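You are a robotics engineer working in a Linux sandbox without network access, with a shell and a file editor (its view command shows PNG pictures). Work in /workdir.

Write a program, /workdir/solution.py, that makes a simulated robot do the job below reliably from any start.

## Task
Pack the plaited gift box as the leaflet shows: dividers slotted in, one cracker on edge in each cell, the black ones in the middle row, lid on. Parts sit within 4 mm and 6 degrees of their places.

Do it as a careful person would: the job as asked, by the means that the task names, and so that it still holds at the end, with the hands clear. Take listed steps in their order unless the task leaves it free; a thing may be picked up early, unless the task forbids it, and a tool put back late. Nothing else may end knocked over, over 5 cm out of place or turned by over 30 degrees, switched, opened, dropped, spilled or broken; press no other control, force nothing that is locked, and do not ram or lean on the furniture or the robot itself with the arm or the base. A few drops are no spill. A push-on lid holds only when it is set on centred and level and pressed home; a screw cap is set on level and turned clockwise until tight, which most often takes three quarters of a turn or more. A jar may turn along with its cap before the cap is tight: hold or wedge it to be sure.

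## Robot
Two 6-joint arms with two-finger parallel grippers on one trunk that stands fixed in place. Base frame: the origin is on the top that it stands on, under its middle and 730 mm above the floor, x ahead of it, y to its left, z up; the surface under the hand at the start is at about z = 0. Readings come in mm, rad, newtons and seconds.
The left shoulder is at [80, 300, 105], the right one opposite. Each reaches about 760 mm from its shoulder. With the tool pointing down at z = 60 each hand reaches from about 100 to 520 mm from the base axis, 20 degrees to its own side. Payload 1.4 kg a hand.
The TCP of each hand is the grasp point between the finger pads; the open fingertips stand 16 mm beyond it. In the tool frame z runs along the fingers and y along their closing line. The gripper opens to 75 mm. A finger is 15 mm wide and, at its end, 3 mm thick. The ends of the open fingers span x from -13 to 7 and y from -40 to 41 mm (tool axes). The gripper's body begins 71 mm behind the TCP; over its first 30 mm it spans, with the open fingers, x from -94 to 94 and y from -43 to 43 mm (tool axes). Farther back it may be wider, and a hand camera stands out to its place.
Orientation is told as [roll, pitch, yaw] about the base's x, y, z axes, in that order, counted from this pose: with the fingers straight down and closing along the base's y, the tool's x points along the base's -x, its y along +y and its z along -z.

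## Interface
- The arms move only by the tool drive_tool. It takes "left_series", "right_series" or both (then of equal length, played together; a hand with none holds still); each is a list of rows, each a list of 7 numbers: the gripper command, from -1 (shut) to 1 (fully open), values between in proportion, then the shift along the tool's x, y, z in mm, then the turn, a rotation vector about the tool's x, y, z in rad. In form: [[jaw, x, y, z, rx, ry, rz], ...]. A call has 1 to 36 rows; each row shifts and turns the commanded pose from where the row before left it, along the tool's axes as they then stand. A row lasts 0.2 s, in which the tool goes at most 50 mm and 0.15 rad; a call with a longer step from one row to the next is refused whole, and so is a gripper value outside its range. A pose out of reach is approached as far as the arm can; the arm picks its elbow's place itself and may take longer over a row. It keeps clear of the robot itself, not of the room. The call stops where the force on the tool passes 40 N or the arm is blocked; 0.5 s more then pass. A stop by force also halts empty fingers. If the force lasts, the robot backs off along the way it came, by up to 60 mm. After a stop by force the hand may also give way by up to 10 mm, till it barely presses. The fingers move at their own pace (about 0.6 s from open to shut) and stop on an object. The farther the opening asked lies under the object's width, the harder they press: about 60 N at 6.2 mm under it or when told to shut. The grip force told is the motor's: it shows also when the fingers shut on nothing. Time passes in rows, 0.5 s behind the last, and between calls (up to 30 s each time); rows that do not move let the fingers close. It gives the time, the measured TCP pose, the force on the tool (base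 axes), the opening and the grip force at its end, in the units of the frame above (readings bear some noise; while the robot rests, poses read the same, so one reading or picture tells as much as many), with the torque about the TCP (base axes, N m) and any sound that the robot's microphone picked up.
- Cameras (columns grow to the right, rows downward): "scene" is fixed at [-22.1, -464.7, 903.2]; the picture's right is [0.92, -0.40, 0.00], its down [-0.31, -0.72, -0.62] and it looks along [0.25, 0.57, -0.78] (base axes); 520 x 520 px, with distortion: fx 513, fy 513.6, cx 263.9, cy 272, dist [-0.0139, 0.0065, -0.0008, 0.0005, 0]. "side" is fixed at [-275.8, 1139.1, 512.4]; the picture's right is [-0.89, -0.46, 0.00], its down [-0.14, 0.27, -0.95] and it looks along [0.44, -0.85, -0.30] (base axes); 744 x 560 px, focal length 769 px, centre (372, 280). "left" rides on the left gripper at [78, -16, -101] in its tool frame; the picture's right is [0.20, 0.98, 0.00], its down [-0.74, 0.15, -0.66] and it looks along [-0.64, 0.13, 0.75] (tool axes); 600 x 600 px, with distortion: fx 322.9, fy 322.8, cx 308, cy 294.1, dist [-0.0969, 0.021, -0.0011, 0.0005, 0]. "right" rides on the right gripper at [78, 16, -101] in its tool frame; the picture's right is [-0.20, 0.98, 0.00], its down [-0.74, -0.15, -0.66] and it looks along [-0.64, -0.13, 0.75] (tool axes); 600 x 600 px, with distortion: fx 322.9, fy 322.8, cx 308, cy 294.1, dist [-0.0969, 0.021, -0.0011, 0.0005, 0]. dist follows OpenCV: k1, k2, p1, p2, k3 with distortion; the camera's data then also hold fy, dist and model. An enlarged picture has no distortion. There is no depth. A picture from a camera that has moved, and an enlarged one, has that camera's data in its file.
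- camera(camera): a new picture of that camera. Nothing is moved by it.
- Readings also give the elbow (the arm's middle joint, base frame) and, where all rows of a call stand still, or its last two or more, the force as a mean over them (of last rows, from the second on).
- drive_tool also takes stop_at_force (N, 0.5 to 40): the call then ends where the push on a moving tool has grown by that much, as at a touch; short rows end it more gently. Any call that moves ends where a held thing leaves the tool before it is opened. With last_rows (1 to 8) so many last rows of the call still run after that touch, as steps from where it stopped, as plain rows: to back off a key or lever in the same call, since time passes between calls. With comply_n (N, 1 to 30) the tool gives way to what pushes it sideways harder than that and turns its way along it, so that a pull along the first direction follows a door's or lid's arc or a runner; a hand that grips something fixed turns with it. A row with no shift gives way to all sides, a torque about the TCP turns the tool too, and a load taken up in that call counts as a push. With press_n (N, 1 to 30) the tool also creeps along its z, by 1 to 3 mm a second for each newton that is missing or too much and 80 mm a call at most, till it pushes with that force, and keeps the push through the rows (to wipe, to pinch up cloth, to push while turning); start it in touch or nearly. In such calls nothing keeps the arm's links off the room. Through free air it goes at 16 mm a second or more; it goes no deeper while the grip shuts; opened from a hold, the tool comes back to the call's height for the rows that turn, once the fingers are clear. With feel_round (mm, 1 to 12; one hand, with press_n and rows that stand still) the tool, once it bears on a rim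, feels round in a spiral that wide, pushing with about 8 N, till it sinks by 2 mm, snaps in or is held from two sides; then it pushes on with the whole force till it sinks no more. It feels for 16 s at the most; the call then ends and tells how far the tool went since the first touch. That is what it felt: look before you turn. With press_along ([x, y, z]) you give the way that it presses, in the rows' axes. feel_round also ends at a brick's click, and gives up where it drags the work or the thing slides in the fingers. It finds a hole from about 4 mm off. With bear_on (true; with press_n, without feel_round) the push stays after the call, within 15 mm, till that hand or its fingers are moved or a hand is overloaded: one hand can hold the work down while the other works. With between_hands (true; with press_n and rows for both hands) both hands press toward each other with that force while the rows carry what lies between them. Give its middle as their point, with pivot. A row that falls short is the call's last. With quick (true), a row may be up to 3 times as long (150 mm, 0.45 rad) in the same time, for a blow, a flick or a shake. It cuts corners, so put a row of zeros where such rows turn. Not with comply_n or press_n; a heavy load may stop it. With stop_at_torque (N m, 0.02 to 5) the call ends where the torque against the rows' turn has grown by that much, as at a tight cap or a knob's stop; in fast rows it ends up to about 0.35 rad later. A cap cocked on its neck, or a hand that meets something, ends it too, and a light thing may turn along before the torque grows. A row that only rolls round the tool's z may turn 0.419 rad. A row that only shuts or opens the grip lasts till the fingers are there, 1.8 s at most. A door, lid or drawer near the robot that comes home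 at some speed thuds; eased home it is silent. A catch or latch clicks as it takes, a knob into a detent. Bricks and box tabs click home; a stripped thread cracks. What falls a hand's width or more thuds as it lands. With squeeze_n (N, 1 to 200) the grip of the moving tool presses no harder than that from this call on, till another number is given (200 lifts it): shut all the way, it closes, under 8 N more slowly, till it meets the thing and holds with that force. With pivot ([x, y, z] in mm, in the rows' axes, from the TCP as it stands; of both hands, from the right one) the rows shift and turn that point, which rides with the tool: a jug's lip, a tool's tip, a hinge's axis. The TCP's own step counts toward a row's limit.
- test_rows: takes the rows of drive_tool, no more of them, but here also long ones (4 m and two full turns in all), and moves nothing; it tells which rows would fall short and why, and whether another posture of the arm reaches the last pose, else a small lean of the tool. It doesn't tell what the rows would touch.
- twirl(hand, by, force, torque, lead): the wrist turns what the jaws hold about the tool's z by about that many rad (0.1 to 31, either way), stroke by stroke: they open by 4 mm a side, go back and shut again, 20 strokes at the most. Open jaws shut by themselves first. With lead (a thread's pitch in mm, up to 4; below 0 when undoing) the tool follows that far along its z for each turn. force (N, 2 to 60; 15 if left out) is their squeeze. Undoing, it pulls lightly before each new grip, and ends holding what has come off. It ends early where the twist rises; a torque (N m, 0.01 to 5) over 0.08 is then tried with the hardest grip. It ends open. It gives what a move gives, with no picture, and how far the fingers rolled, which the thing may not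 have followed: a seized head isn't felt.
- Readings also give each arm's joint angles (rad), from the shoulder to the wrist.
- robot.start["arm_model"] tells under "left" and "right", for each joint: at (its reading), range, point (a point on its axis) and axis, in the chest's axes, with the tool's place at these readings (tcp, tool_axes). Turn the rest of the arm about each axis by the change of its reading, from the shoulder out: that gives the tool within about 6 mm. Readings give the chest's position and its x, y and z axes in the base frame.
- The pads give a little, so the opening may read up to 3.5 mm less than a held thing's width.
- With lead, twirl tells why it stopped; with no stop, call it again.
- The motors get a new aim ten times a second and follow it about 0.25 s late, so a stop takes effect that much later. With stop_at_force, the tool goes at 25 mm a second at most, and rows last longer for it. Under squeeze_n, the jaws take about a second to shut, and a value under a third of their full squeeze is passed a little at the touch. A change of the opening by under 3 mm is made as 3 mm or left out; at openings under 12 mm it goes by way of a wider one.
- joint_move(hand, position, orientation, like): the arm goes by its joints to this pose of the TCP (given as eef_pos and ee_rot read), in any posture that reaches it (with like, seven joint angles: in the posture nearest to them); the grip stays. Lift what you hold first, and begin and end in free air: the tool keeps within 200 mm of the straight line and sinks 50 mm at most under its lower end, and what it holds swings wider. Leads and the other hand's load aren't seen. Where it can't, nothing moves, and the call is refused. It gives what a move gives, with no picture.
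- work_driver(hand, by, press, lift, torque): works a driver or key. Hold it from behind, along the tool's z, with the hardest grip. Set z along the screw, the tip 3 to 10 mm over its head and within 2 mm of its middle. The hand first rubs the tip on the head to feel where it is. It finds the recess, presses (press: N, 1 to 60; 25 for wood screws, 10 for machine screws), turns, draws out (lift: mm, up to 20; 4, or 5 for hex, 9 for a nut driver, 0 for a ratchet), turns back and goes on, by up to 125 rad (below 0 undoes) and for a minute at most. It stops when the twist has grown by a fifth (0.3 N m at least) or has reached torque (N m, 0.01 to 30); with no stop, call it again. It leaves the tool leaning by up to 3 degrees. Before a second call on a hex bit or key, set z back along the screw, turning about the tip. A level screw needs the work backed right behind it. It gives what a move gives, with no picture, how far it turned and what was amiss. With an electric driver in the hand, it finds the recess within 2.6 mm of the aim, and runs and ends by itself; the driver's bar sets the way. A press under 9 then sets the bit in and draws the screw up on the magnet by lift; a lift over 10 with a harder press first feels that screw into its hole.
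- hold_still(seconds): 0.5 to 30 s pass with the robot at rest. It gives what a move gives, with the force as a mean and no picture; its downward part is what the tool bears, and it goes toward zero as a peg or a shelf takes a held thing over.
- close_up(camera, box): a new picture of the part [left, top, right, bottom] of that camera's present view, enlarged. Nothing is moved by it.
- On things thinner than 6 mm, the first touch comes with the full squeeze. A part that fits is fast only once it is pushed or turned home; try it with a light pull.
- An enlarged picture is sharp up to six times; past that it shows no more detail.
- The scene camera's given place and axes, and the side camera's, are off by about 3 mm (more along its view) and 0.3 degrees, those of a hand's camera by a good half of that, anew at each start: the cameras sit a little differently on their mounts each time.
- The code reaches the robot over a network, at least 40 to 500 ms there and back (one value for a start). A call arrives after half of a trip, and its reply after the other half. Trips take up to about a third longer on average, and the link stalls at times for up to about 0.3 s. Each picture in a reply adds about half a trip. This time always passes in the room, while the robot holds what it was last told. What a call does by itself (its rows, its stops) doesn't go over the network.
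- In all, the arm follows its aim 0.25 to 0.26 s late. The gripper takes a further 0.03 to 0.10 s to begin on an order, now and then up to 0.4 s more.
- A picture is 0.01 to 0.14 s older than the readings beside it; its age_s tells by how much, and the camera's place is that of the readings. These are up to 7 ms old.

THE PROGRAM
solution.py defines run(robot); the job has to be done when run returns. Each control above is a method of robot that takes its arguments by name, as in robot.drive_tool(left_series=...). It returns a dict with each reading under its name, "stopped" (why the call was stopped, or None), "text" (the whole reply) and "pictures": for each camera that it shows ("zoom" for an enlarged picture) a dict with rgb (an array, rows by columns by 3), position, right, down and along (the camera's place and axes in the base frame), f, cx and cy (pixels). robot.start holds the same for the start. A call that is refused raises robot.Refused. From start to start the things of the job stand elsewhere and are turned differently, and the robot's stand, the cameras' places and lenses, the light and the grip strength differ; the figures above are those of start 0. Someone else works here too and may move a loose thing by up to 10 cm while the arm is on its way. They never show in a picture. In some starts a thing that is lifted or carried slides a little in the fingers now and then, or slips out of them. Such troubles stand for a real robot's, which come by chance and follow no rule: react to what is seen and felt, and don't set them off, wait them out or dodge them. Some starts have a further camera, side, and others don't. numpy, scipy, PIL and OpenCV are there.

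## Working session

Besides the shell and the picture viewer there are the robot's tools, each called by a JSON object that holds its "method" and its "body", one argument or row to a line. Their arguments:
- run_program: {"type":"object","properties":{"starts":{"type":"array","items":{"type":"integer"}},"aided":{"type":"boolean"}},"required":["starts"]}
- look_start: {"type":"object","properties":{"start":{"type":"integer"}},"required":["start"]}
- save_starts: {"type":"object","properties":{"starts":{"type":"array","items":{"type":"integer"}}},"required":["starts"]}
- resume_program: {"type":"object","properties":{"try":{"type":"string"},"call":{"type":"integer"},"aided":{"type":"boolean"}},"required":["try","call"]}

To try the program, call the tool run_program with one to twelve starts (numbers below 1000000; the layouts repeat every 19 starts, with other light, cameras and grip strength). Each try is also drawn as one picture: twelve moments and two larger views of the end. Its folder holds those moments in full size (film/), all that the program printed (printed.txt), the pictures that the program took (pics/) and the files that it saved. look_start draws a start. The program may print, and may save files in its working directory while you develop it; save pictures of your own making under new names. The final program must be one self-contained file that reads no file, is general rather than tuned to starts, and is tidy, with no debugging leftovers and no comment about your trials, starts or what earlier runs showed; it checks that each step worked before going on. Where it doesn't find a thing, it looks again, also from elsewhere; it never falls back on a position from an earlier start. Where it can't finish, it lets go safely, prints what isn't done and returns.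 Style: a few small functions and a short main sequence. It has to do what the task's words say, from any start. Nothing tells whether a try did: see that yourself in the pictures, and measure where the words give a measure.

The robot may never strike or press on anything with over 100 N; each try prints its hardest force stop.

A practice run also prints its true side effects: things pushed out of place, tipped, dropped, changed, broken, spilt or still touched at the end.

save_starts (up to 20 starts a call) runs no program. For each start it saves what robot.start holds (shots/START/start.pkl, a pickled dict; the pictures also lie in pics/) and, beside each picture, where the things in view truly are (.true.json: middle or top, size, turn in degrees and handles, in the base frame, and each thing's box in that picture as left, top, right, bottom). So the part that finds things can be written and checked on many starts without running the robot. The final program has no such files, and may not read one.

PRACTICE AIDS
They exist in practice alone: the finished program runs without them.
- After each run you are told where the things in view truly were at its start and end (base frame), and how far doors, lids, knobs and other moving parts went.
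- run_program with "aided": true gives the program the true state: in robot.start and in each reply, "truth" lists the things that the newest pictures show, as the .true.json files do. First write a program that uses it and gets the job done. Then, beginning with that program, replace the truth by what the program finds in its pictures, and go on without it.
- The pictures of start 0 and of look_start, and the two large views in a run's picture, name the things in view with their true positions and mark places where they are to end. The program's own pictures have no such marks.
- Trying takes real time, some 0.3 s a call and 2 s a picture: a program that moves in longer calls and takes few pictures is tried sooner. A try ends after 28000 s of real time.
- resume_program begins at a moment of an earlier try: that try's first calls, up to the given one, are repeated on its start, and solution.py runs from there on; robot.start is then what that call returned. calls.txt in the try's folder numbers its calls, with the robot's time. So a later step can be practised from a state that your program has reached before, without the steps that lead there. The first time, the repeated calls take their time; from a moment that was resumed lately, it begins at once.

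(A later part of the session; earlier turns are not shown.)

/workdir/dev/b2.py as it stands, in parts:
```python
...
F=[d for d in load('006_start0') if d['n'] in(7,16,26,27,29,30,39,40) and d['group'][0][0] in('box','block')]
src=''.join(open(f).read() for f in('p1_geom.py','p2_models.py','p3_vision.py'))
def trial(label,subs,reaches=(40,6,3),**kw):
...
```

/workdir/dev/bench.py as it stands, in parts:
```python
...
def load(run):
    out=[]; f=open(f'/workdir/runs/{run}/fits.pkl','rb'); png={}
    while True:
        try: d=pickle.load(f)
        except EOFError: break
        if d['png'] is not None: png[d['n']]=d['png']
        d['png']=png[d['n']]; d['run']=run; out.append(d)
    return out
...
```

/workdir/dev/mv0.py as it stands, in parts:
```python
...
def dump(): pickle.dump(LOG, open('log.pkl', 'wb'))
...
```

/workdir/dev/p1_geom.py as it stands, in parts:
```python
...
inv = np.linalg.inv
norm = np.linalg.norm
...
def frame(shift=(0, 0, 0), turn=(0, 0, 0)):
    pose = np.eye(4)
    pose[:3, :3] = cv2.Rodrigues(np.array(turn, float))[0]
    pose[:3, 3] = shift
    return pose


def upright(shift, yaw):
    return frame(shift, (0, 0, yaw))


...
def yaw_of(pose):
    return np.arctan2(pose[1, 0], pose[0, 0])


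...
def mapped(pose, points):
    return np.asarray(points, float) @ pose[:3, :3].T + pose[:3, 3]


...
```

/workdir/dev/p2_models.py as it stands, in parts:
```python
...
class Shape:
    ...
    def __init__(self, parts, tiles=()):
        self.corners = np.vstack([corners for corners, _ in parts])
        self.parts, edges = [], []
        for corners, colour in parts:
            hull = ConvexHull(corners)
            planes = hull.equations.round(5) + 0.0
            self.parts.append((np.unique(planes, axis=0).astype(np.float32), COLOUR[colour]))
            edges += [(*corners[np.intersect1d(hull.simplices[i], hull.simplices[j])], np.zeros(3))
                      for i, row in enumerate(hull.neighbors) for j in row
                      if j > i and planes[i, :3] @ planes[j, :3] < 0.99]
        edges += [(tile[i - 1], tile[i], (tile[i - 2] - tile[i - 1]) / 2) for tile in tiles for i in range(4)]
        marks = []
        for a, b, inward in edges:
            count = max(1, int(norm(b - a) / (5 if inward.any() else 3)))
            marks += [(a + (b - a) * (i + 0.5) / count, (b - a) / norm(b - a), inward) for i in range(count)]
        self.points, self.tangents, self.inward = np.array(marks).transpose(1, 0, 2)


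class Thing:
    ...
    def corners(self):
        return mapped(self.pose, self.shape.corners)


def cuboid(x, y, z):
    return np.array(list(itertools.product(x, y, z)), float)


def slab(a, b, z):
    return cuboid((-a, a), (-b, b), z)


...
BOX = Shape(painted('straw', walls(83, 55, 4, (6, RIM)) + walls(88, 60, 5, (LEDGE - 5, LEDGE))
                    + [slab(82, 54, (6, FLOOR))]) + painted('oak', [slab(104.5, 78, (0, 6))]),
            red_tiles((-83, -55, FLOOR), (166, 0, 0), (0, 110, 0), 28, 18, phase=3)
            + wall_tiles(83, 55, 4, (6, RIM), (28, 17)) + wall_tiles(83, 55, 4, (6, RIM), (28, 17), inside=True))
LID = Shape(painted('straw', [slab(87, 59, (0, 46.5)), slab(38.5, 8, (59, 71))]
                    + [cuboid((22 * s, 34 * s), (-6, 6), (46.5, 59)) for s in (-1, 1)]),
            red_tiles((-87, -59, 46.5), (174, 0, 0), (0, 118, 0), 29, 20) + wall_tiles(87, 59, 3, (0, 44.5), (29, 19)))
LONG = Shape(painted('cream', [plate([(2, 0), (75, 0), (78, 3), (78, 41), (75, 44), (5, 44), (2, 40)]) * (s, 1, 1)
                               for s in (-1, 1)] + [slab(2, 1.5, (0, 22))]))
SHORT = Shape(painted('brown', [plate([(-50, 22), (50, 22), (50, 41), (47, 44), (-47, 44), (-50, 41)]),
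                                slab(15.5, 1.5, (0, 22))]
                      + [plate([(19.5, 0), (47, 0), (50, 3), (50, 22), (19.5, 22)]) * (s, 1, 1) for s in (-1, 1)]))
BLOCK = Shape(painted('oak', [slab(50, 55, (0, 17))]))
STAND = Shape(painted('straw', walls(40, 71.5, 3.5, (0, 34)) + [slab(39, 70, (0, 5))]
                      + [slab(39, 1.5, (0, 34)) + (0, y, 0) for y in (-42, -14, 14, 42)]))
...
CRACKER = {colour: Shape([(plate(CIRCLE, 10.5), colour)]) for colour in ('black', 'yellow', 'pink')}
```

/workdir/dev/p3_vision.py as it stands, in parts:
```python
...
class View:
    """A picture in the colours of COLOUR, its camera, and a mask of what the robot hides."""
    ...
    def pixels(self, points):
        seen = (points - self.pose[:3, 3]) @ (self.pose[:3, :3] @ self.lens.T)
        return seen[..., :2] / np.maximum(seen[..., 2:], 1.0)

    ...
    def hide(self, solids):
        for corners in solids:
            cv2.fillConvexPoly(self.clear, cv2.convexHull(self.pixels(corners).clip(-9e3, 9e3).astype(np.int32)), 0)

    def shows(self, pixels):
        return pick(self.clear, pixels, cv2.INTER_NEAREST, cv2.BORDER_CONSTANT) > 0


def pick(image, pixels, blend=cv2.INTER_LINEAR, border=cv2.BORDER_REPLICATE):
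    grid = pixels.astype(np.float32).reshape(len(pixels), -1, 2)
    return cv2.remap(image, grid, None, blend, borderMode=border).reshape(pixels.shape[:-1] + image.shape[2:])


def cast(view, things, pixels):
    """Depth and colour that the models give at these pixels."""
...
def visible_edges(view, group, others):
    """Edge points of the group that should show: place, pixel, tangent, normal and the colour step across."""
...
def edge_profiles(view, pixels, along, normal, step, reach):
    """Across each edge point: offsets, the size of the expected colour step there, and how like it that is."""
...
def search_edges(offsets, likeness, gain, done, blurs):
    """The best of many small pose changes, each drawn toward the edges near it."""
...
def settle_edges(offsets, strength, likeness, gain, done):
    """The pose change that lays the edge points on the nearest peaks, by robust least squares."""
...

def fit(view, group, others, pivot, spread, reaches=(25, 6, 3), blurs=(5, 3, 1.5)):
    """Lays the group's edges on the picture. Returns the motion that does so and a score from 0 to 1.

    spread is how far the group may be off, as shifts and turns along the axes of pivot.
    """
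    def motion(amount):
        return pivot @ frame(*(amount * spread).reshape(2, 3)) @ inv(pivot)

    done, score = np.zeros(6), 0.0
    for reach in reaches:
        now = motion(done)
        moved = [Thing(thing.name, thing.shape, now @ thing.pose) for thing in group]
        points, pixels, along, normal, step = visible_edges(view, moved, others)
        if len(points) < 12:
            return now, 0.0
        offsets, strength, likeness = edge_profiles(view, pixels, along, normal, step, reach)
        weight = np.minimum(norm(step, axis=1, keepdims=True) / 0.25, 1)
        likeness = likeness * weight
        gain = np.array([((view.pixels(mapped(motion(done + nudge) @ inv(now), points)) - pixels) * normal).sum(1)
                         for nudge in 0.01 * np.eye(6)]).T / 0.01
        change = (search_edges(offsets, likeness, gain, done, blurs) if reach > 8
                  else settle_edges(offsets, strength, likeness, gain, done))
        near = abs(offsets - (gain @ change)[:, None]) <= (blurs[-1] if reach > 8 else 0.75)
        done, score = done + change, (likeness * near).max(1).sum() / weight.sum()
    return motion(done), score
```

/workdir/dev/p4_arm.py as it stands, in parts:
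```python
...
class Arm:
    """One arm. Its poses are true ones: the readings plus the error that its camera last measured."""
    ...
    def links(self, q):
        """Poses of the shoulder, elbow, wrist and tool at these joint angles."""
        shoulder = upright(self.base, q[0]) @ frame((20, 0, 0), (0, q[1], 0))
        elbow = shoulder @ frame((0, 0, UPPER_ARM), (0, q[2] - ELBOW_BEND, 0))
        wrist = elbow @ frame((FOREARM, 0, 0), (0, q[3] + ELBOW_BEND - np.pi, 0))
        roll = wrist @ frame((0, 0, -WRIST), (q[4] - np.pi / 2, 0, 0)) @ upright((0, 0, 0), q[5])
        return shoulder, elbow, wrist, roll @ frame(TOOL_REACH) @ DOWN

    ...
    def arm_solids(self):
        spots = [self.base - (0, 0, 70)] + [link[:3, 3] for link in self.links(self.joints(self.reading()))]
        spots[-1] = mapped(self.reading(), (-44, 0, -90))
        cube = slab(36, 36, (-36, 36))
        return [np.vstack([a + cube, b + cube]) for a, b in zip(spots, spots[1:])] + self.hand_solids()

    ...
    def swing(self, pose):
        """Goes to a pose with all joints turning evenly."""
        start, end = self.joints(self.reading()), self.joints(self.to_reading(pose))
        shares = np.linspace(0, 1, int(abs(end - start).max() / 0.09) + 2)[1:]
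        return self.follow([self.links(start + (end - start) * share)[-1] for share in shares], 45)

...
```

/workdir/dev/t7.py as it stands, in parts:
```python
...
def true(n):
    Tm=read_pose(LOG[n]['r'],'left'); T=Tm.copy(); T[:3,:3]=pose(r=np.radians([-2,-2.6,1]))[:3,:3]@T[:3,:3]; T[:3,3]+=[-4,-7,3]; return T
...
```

View /workdir/pics/a.png

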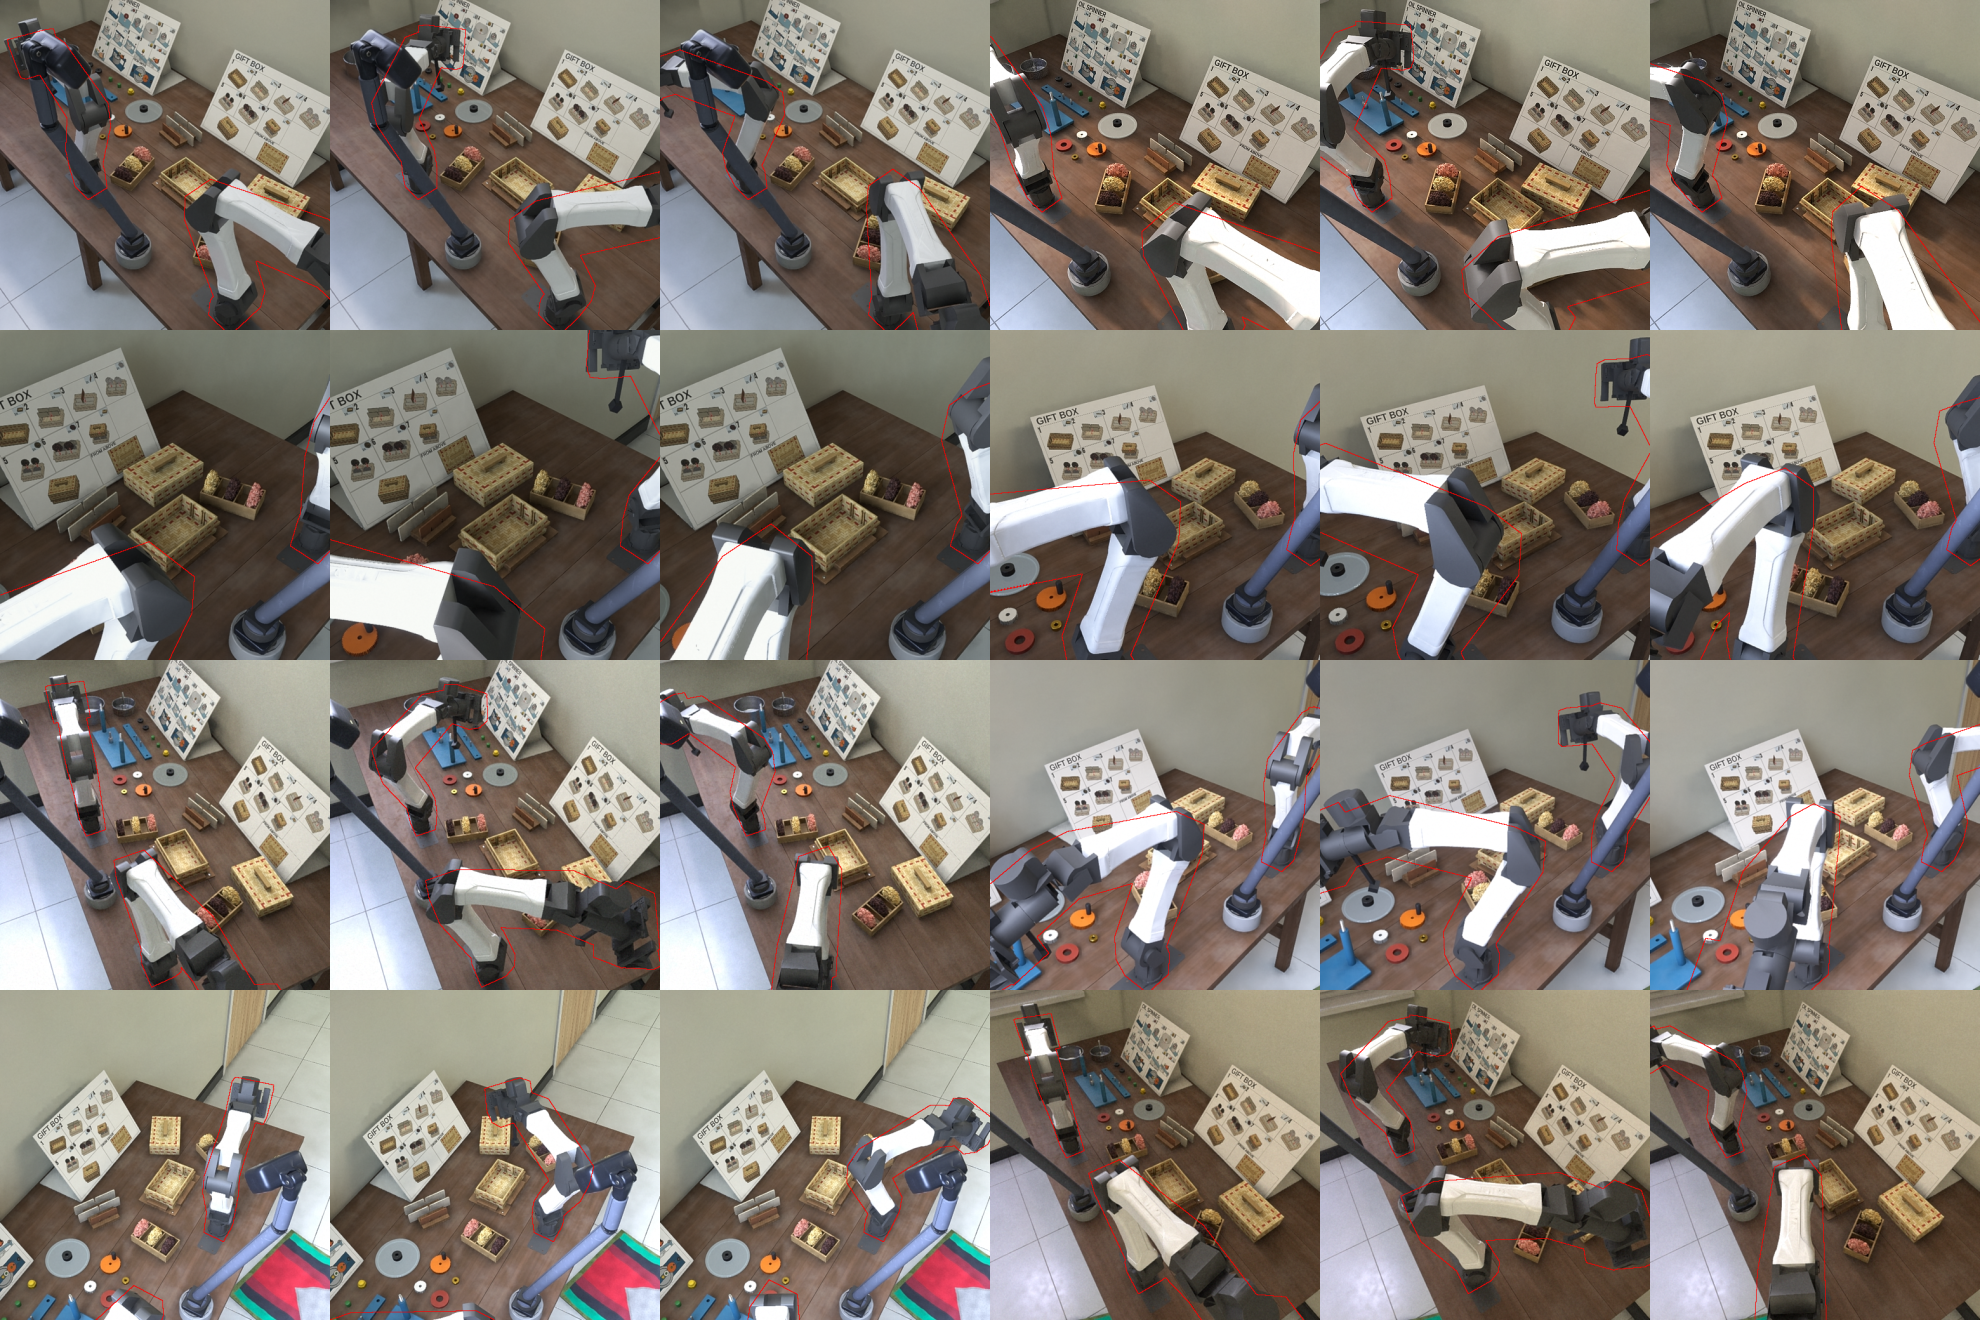

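```bash
cd /workdir/dev; cat > t8.py <<'E'
from bench import *
import glob,itertools
by={0:70,1:-30,8:-30,10:-30,11:-30,16:-30,18:-30,4:20,14:20,17:20,6:-380,15:-380}
cams=[]
for s in range(19): cams.append((s,pickle.load(open(f'/workdir/shots/{s}/start.pkl','rb'))['pictures']['scene']))
for s in range(1007,1019): cams.append((s%19,pickle.load(open(f'/workdir/runs/007_start{s}/log.pkl','rb'))['log'][0]['scene']))
st=pickle.load(open('/workdir/shots/0/start.pkl','rb'))
class R: start=st
arms=[Arm(R,s) for s in('left','right')]
def solids(a,q):
    L=a.links(q); spots=[a.base-(0,0,70)]+[l[:3,3] for l in L]; spots[-1]=mapped(L[-1],(-44,0,-90)); cube=slab(42,42,(-42,48))
    return [np.vstack([p+cube,r+cube]) for p,r in zip(spots,spots[1:])]+[mapped(L[-1],cuboid((-100,16),(-62,62),(-130,15)))]
C=[]
for sw in(0,.4,.8,1.2,1.6,2.0,2.4):
  for po in[(-1.35,2.9,.1),(-.9,2.6,0),(-.4,2.0,.4),(.3,1.5,.3),(.7,1.0,.3),(1.,.6,.2)]:
    q=[sw,*po,np.pi/2,0]; L=arms[0].links(q)
    if abs(L[1][1,3])<130 : continue
    C.append(q)
H=np.zeros((len(C),len(cams),26*18),bool); out=[]
for j,(s,p) in enumerate(cams):
    v=View(p); pts=np.array([(x,y+by.get(s,-80),40) for x in np.linspace(120,500,18) for y in np.linspace(-300,300,26)]); px=v.pixels(pts); inside=v.shows(px); out.append(1-inside.mean())
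    for i,q in enumerate(C):
        v.clear[:]=1; v.hide(solids(arms[0],q)+solids(arms[1],np.array(q)*[-1,1,1,1,1,1])); H[i,j]=~v.shows(px)&inside
print('outside',np.round(out,2))
d=lambda i:(C[i][:4],arms[0].links(C[i])[-1][:3,3].round())
for k in(1,2,3):
    r=sorted((np.logical_and.reduce(H[list(c)]).mean(1).mean(),np.logical_and.reduce(H[list(c)]).mean(1).max(),c) for c in itertools.combinations(range(len(C)),k))
    for m,x,c in r[:6]: print(k,'%.3f %.3f'%(m,x),[d(i) for i in c])
E
python3 t8.py
```

```text
outside [0.   0.   0.01 0.   0.   0.   0.   0.   0.   0.   0.   0.   0.   0.   0.   0.   0.   0.   0.   0.   0.   0.01 0.   0.   0.   0.   0.   0.   0.   0.   0.  ]
1 0.009 0.034 [([2.4, 1.0, 0.6, 0.2], array([-466.,  782.,  203.]))]
1 0.011 0.049 [([2.4, 0.7, 1.0, 0.3], array([-413.,  733.,  195.]))]
1 0.012 0.060 [([2.0, 1.0, 0.6, 0.2], array([-237.,  948.,  203.]))]
1 0.020 0.111 [([2.0, 0.7, 1.0, 0.3], array([-207.,  883.,  195.]))]
1 0.024 0.096 [([1.6, 1.0, 0.6, 0.2], array([  39., 1013.,  203.]))]
1 0.036 0.197 [([1.6, 0.7, 1.0, 0.3], array([ 41., 941., 195.]))]
2 0.008 0.034 [([1.2, 0.7, 1.0, 0.3], array([292., 897., 195.])), ([2.4, 1.0, 0.6, 0.2], array([-466.,  782.,  203.]))]
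2 0.008 0.034 [([1.2, 1.0, 0.6, 0.2], array([318., 964., 203.])), ([2.4, 1.0, 0.6, 0.2], array([-466.,  782.,  203.]))]
2 0.008 0.034 [([1.6, 0.7, 1.0, 0.3], array([ 41., 941., 195.])), ([2.4, 1.0, 0.6, 0.2], array([-466.,  782.,  203.]))]
2 0.008 0.034 [([1.6, 1.0, 0.6, 0.2], array([  39., 1013.,  203.])), ([2.4, 1.0, 0.6, 0.2], array([-466.,  782.,  203.]))]
2 0.008 0.034 [([2.0, 0.7, 1.0, 0.3], array([-207.,  883.,  195.])), ([2.4, 1.0, 0.6, 0.2], array([-466.,  782.,  203.]))]
2 0.008 0.034 [([2.0, 1.0, 0.6, 0.2], array([-237.,  948.,  203.])), ([2.4, 1.0, 0.6, 0.2], array([-466.,  782.,  203.]))]
3 0.008 0.028 [([0, 0.7, 1.0, 0.3], array([701., 300., 195.])), ([1.2, 0.7, 1.0, 0.3], array([292., 897., 195.])), ([2.4, 1.0, 0.6, 0.2], array([-466.,  782.,  203.]))]
3 0.008 0.028 [([0, 0.7, 1.0, 0.3], array([701., 300., 195.])), ([1.2, 1.0, 0.6, 0.2], array([318., 964., 203.])), ([2.4, 1.0, 0.6, 0.2], array([-466.,  782.,  203.]))]
3 0.008 0.028 [([0, 0.7, 1.0, 0.3], array([701., 300., 195.])), ([1.6, 0.7, 1.0, 0.3], array([ 41., 941., 195.])), ([2.4, 1.0, 0.6, 0.2], array([-466.,  782.,  203.]))]
3 0.008 0.028 [([0, 0.7, 1.0, 0.3], array([701., 300., 195.])), ([1.6, 1.0, 0.6, 0.2], array([  39., 1013.,  203.])), ([2.4, 1.0, 0.6, 0.2], array([-466.,  782.,  203.]))]
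3 0.008 0.028 [([0, 0.7, 1.0, 0.3], array([701., 300., 195.])), ([2.0, 0.7, 1.0, 0.3], array([-207.,  883.,  195.])), ([2.4, 1.0, 0.6, 0.2], array([-466.,  782.,  203.]))]
3 0.008 0.028 [([0, 0.7, 1.0, 0.3], array([701., 300., 195.])), ([2.0, 1.0, 0.6, 0.2], array([-237.,  948.,  203.])), ([2.4, 0.7, 1.0, 0.3], array([-413.,  733.,  195.]))]
```

```bash
cd /workdir/dev; python3 - <<'E'
s=open('p2_models.py').read()
s=s.replace("(5 if inward.any() else 3)","3")
open('p2_models.py','w').write(s)
s=open('p3_vision.py').read()
i=s.index('def fit(')
s=s[:i]+'''def moved(group, motion):
    return [Thing(thing.name, thing.shape, motion @ thing.pose) for thing in group]


def fit(view, group, others, pivot, spread, tries=1, blur=1.5):
    """Lays the group's edges on the picture. Returns the motion that does so and a score from 0 to 1.

    spread is how far the group may be off, as shifts and turns along the axes of pivot.
    """
    def motion(amount):
        return pivot @ frame(*(amount * spread).reshape(2, 3)) @ inv(pivot)

    def refine(done):
        for stage in range(4):
            now = motion(done)
            points, pixels, along, normal, step = visible_edges(view, moved(group, now), others)
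            if len(points) < 12:
                return 0.0, done
            gain = np.array([((view.pixels(mapped(motion(done + nudge) @ inv(now), points)) - pixels) * normal).sum(1)
                             for nudge in 0.01 * np.eye(6)]).T / 0.01
            reach = round(np.clip(2.5 * np.percentile(norm(gain, axis=1), 80), 6, 90) if stage == 0 else blur * (5 - stage))
            offsets, strength, likeness = edge_profiles(view, pixels, along, normal, step, reach)
            weight = np.minimum(norm(step, axis=1, keepdims=True) / 0.25, 1)
            likeness = likeness * weight
            change = (search_edges(offsets, likeness, gain, done, blur * np.array([3.3, 2, 1])) if stage == 0
                      else settle_edges(offsets, strength, likeness, gain, done))
            done = done + change
        return (likeness * (abs(offsets - (gain @ change)[:, None]) <= blur / 2)).max(1).sum() / weight.sum(), done

    starts = np.random.default_rng(1).normal(size=(tries, 6)) * 0.7 * np.sign(np.arange(tries))[:, None]
    score, done = max(map(refine, starts), key=lambda result: result[0] - 0.001 * result[1] @ result[1])
    return motion(done), score


def resemblance(view, group, others=(), shifts=np.zeros((1, 3))):
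    """For each shift of the group, how like its colours the picture is there, from -1 to 1."""
    outline = view.pixels(np.vstack([thing.corners() for thing in group]))
    middle, half = (outline.max(0) + outline.min(0)) / 2, np.ptp(outline, axis=0) * 0.6
    pixels = middle + half * ((np.arange(220)[:, None] * (0.7549, 0.5698) + 0.5) % 1 * 2 - 1)
    rays, eye = view.rays(pixels), view.pose[:3, 3]
    depth, colour = cast(view, [*group, *others], pixels)
    points = eye + rays * np.minimum(depth, eye[2] / np.maximum(-rays[:, 2], 0.1))[:, None]
    spots = view.pixels(points + shifts[:, None])
    shown = view.shows(spots)[..., None].astype(np.float32)
    seen, model = (shown * (values - (shown * values).sum(1, keepdims=True) / (shown.sum(1, keepdims=True) + 1e-3))
                   for values in (pick(view.colours, spots), colour.astype(np.float32)))
    return 2 * (seen * model).sum((1, 2)) / ((seen ** 2 + model ** 2).sum((1, 2)) + 0.05 * (1 - shown).sum((1, 2)) + 1e-3)


def scan(view, group, centres, others=()):
    """Seeks an upright group within 100 mm of the centres. Returns its likeliest places as (score, group), best first."""
    shifts = cuboid(np.arange(-96, 97, 12), np.arange(-96, 97, 12), [0])
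    guesses = []
    for centre, yaw in itertools.product(centres, np.arange(0, 2 * np.pi, 0.26)):
        pose = upright((*centre, 0), yaw)
        scores = resemblance(view, moved(group, pose @ inv(group[0].pose)), shifts=shifts)
        guesses.append((scores.max(), frame(shifts[scores.argmax()]) @ pose))
    found = []
    for _, pose in sorted(guesses, key=lambda guess: -guess[0])[:8]:
        guess = moved(group, pose @ inv(group[0].pose))
        motion, score = fit(view, guess, others, pose, np.array([6, 6, 1, 0.004, 0.004, 0.12]))
        found.append((score, resemblance(view, moved(guess, motion), others)[0], _, moved(guess, motion)))
    return sorted(found, key=lambda place: -place[0] - place[1])


'''
open('p3_vision.py','w').write(s)
E
cat > layouts.py <<'E'
import json,glob,re,numpy as np
BY={0:70,1:-30,8:-30,10:-30,11:-30,16:-30,18:-30,4:20,14:20,17:20,6:-380,15:-380}
def layout(s):
    s%=19; T={}
    for f in glob.glob(f'/workdir/shots/{s}/pics/*.true.json'):
        j=json.load(open(f)); 
        for t in (j['things'] if isinstance(j,dict) else j): T[(t['name'],tuple(t['middle']))]=t
    return list(T.values())
if __name__=='__main__': print(layout(0)[:2],len(layout(0)))
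E
python3 layouts.py || head -c 600 ../shots/0/pics/000_scene.true.json
```

```text
{"time_s": 0.0, "things": [{"name": "plaited lid", "centre": [433.0, -148.0, 36.0], "size": [174.0, 118.0, 71.0], "yaw": -78.0, "tilt": 0, "foot_top_z": [0.0, 71.0], "box": [362, 312, 440, 405]}, {"name": "long cream divider", "centre": [449.0, 294.0, 27.0], "size": [156.0, 3.0, 44.0], "yaw": -95.0, "tilt": 0, "foot_top_z": [5.0, 49.0], "box": [310, 198, 332, 240]}, {"name": "long cream divider", "centre": [487.0, 290.0, 27.0], "size": [156.0, 3.0, 44.0], "yaw": -95.0, "tilt": 0, "foot_top_z": [5.0, 49.0], "box": [320, 190, 348, 236]}, {"name": "short brown divider", "centre": [411.0, 297.0, 2Traceback (most recent call last):
  File "/workdir/dev/layouts.py", line 9, in <module>
    if __name__=='__main__': print(layout(0)[:2],len(layout(0)))
                                   ~~~~~~^^^
  File "/workdir/dev/layouts.py", line 7, in layout
    for t in (j['things'] if isinstance(j,dict) else j): T[(t['name'],tuple(t['middle']))]=t
                                                                            ~^^^^^^^^^^
KeyError: 'middle'
```

```bash
cd /workdir/dev; cat > layouts.py <<'E'
import json,glob,re,numpy as np
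BY={0:70,1:-30,8:-30,10:-30,11:-30,16:-30,18:-30,4:20,14:20,17:20,6:-380,15:-380}
def layout(s):
    """name -> (x,y,yaw) of box, lid, block, left stand, right stand"""
    s%=19; T={}
    for f in glob.glob(f'/workdir/shots/{s}/pics/*.true.json'):
        for t in json.load(open(f))['things']: T[(t['name'],tuple(t['centre']))]=t
    T=list(T.values()); g=lambda n:sorted([(*t['centre'][:2],t['yaw']) for t in T if t['name']==n])
    by=BY.get(s,-80)
    return dict(box=(240 if s in(16,18) else 290,by,-90),lid=g('plaited lid')[0],block=g('long cream divider')[0],
                standL=[c for c in g('yellow fried cracker') if c[1]>by][0],standR=[c for c in g('black fried cracker') if c[1]<by][0])
if __name__=='__main__':
    for s in range(19): print(s,layout(s))
E
python3 layouts.py | sed 's/\.0//g' | cut -c1-170; cat > b3.py <<'E'
from bench import *
from layouts import layout
E=np.eye(4)
def stand(*c): return [Thing('stand',STAND,E)]+[Thing(k,CRACKER[k],frame((0,y,38.5))) for k,y in zip(c,(-56,0,56))]
GR=dict(box=[Thing('box',BOX,E)],lid=[Thing('lid',LID,E)],block=[Thing('block',BLOCK,E)]+[Thing('d',s,frame((0,y,5))) for s,y in((SHORT,-38),(LONG,0),(LONG,38))],
 standL=stand('black','yellow','pink'),standR=stand('pink','black','yellow'),standX=stand('black','pink','yellow'))
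for s,k in [(1007,1),(1008,1),(1009,2),(1011,2),(1012,2),(1013,0),(1014,2)][int(sys.argv[1])::2]:
    d=pickle.load(open(f'/workdir/runs/007_start{s}/log.pkl','rb'))['log'][k]; v=View(d['scene']); v.hide(d['solids']); T=layout(s); t=time.time()
    centres=[c for c in itertools.product((210,410),range(-700,701,200)) if v.shows(v.pixels(np.array([(*c,0)])+cuboid((-60,60),(-60,60),[0]))).any()]
    for n,g in GR.items():
        r=scan(v,g,centres); tr=T.get(n,(0,0,0)); o=[]
        for sc,nc,n0,gg in r:
            P=gg[0].pose; e=(norm(P[:2,3]-tr[:2]),(np.degrees(yaw_of(P))-tr[2]+180)%360-180); o.append((e[0]<12 and (abs(e[1])<8 or n in('box','lid') and abs(e[1])>172),sc,nc,n0,e))
        good=[x for x in o if x[0]]; bad=[x for x in o if not x[0]]; f=lambda L:'%.2f %.2f (%.2f) %3d mm %4d'%(*L[0][1:4],*L[0][4]) if L else '-'*26
        print(s,'%-7s'%n,f(good),'|',f(bad))
    print(len(centres),'%.0fs'%(time.time()-t))
E
export OMP_NUM_THREADS=1; python3 b3.py 0 > o0 & python3 b3.py 1 > o1; wait; cat o0 o1
```

```text
0 {'box': (290, 70, -90), 'lid': (433, -148, -78), 'block': (449, 294, -95), 'standL': (202, 254, -73), 'standR': (183, -131, -60)}
1 {'box': (290, -30, -90), 'lid': (448, -90, -80), 'block': (439, 143, -94), 'standL': (221, 158, -53), 'standR': (240, -210, -116)}
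2 {'box': (290, -80, -90), 'lid': (457, -212, -92), 'block': (461, 15, -84), 'standL': (293, 148, -104), 'standR': (278, -276, -71)}
3 {'box': (290, -80, -90), 'lid': (450, -299, 100), 'block': (464, 75, -98), 'standL': (183, 106, -60), 'standR': (251, -327, -110)}
4 {'box': (290, 20, -90), 'lid': (468, -190, -91), 'block': (449, 171, -76), 'standL': (201, 205, -103), 'standR': (302, -211, -71)}
5 {'box': (290, -80, -90), 'lid': (436, -359, -91), 'block': (463, 155, -96), 'standL': (212, 119, -115), 'standR': (255, -297, -95)}
6 {'box': (290, -380, -90), 'lid': (431, -603, -64), 'block': (453, -160, -121), 'standL': (222, -148, -97), 'standR': (213, -605, -121)}
7 {'box': (290, -80, -90), 'lid': (461, -299, -87), 'block': (441, 134, -79), 'standL': (237, 156, -96), 'standR': (280, -294, -57)}
8 {'box': (290, -30, -90), 'lid': (446, -130, -93), 'block': (449, 124, -101), 'standL': (280, 170, -122), 'standR': (258, -221, -106)}
9 {'box': (290, -80, -90), 'lid': (442, -306, -97), 'block': (453, 121, -88), 'standL': (190, 80, -81), 'standR': (271, -294, -66)}
10 {'box': (290, -30, -90), 'lid': (446, -217, -96), 'block': (459, 114, -80), 'standL': (186, 182, -58), 'standR': (229, -215, -120)}
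11 {'box': (290, -30, -90), 'lid': (472, -98, -91), 'block': (451, 209, -100), 'standL': (179, 152, -68), 'standR': (302, -224, -97)}
12 {'box': (290, -80, -90), 'lid': (446, -273, -101), 'block': (463, 43, -80), 'standL': (282, 168, -76), 'standR': (235, -311, -72)}
13 {'box': (290, -80, -90), 'lid': (453, -162, -99), 'block': (444, 61, -94), 'standL': (281, 139, -95), 'standR': (250, -320, -121)}
14 {'box': (290, 20, -90), 'lid': (437, -190, -75), 'block': (463, 172, -78), 'standL': (217, 238, -89), 'standR': (244, -178, -66)}
15 {'box': (290, -380, -90), 'lid': (456, -377, 81), 'block': (450, -138, -92), 'standL': (289, -154, -63), 'standR': (188, -597, -119)}
16 {'box': (240, -30, -90), 'lid': (420, -230, -90), 'block': (385, 186, -93), 'standL': (224, 199, -112), 'standR': (258, -247, -70)}
17 {'box': (290, 20, -90), 'lid': (441, -96, -96), 'block': (449, 204, -99), 'standL': (236, 244, -93), 'standR': (228, -178, -93)}
18 {'box': (240, -30, -90), 'lid': (420, -230, -90), 'block': (405, 144, -96), 'standL': (235, 204, -66), 'standR': (266, -215, -84)}
1007 box     -------------------------- | 0.16 0.34 (0.33)  43 mm  -89
1007 lid     -------------------------- | 0.11 0.41 (0.40) 283 mm   78
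1007 block   0.65 0.65 (0.63)   3 mm    0 | 0.29 0.45 (0.47) 200 mm   62
1007 standL  0.44 0.76 (0.52)   2 mm    0 | 0.33 0.51 (0.38)   2 mm  179
1007 standR  -------------------------- | 0.31 0.38 (0.37) 374 mm  -14
1007 standX  -------------------------- | 0.24 0.37 (0.35) 374 mm  106
12 17s
1009 box     -------------------------- | 0.27 0.36 (0.39)  13 mm    0
1009 lid     0.22 0.35 (0.39)   8 mm  179 | 0.24 0.38 (0.37) 191 mm    2
1009 block   -------------------------- | 0.33 0.34 (0.33)  12 mm    0
1009 standL  -------------------------- | 0.21 0.26 (0.29) 416 mm   34
1009 standR  0.33 0.56 (0.48)   9 mm   -1 | 0.21 0.43 (0.35)   7 mm   19
1009 standX  -------------------------- | 0.27 0.38 (0.32) 400 mm  -72
10 14s
1012 box     -------------------------- | 0.15 0.42 (0.42) 321 mm  -61
1012 lid     -------------------------- | 0.23 0.50 (0.48)  15 mm -178
1012 block   -------------------------- | 0.12 0.38 (0.36) 711 mm  -81
1012 standL  -------------------------- | 0.20 0.35 (0.39) 440 mm   17
1012 standR  0.33 0.65 (0.63)   5 mm    0 | 0.21 0.56 (0.41)  10 mm   15
1012 standX  -------------------------- | 0.26 0.39 (0.39) 357 mm   82
12 17s
1014 box     -------------------------- | 0.11 0.46 (0.44) 297 mm  -28
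1014 lid     0.30 0.47 (0.49)   3 mm    0 | 0.27 0.41 (0.44) 281 mm  176
1014 block   0.62 0.65 (0.50)   7 mm    0 | 0.37 0.53 (0.40)  25 mm    1
1014 standL  0.36 0.53 (0.51)   7 mm    0 | 0.26 0.38 (0.36)   7 mm -177
1014 standR  0.37 0.67 (0.56)   3 mm    0 | 0.20 0.35 (0.37) 473 mm  -38
1014 standX  -------------------------- | 0.33 0.46 (0.39) 409 mm  -56
14 18s
1008 box     -------------------------- | 0.17 0.21 (0.25) 169 mm   16
1008 lid     0.40 0.26 (0.26)  10 mm    0 | 0.09 0.26 (0.27) 173 mm -160
1008 block   0.59 0.57 (0.51)   9 mm    0 | 0.35 0.53 (0.41)  18 mm    2
1008 standL  0.37 0.66 (0.64)   7 mm   -1 | 0.23 0.55 (0.45)  16 mm   11
1008 standR  -------------------------- | 0.22 0.42 (0.35) 342 mm   63
1008 standX  -------------------------- | 0.19 0.35 (0.28) 209 mm  -53
11 16s
1011 box     0.34 0.40 (0.38)   4 mm    0 | 0.15 0.38 (0.39) 270 mm -175
1011 lid     0.39 0.42 (0.38)   6 mm    0 | 0.29 0.40 (0.41) 282 mm -178
1011 block   0.57 0.57 (0.49)   5 mm    0 | 0.31 0.52 (0.47)  33 mm    0
1011 standL  0.39 0.66 (0.47)   7 mm   -1 | 0.30 0.47 (0.46)   8 mm -179
1011 standR  0.45 0.70 (0.52)   5 mm    0 | 0.19 0.50 (0.38)   6 mm  -21
1011 standX  -------------------------- | 0.38 0.49 (0.35) 364 mm  -70
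14 17s
1013 box     0.33 0.70 (0.70)   1 mm    0 | 0.25 0.62 (0.62) 261 mm   26
1013 lid     0.34 0.63 (0.62)   2 mm    0 | 0.23 0.72 (0.73) 257 mm  154
1013 block   0.49 0.64 (0.45)   2 mm    0 | 0.22 0.30 (0.38)  51 mm   -1
1013 standL  0.39 0.73 (0.70)   4 mm   -1 | 0.28 0.53 (0.46)   2 mm -179
1013 standR  -------------------------- | 0.22 0.51 (0.45) 471 mm   24
1013 standX  -------------------------- | 0.20 0.49 (0.48) 315 mm   83
11 16s
```

```bash
cd /workdir/dev; cat > ex4.py <<'E'

import pickle
def run(robot):
    arms=[Arm(robot,s) for s in('left','right')]; stops=[]
    for q in [(0,-.4,2.0,.4),(2.4,-.4,2.0,.4),(2.4,.7,1.0,.3)]:
        for a in arms:
            a.swing(a.links([q[0]*np.sign(a.base[1]),*q[1:],np.pi/2,0])[-1]); stops.append(a.reply['stopped'])
    if any(stops): print(stops)
    P=[robot.close_up(camera='scene',box=[x,y,x+260,y+260])['pictures']['zoom'] for y in(0,260) for x in(0,260)]
    pickle.dump(dict(P=P,solids=[s for a in arms for s in a.arm_solids()]),open('log.pkl','wb'))
E
cat p1_geom.py p2_models.py p3_vision.py p4_arm.py ex4.py > ../solution.py
```

```text
(no output)
```

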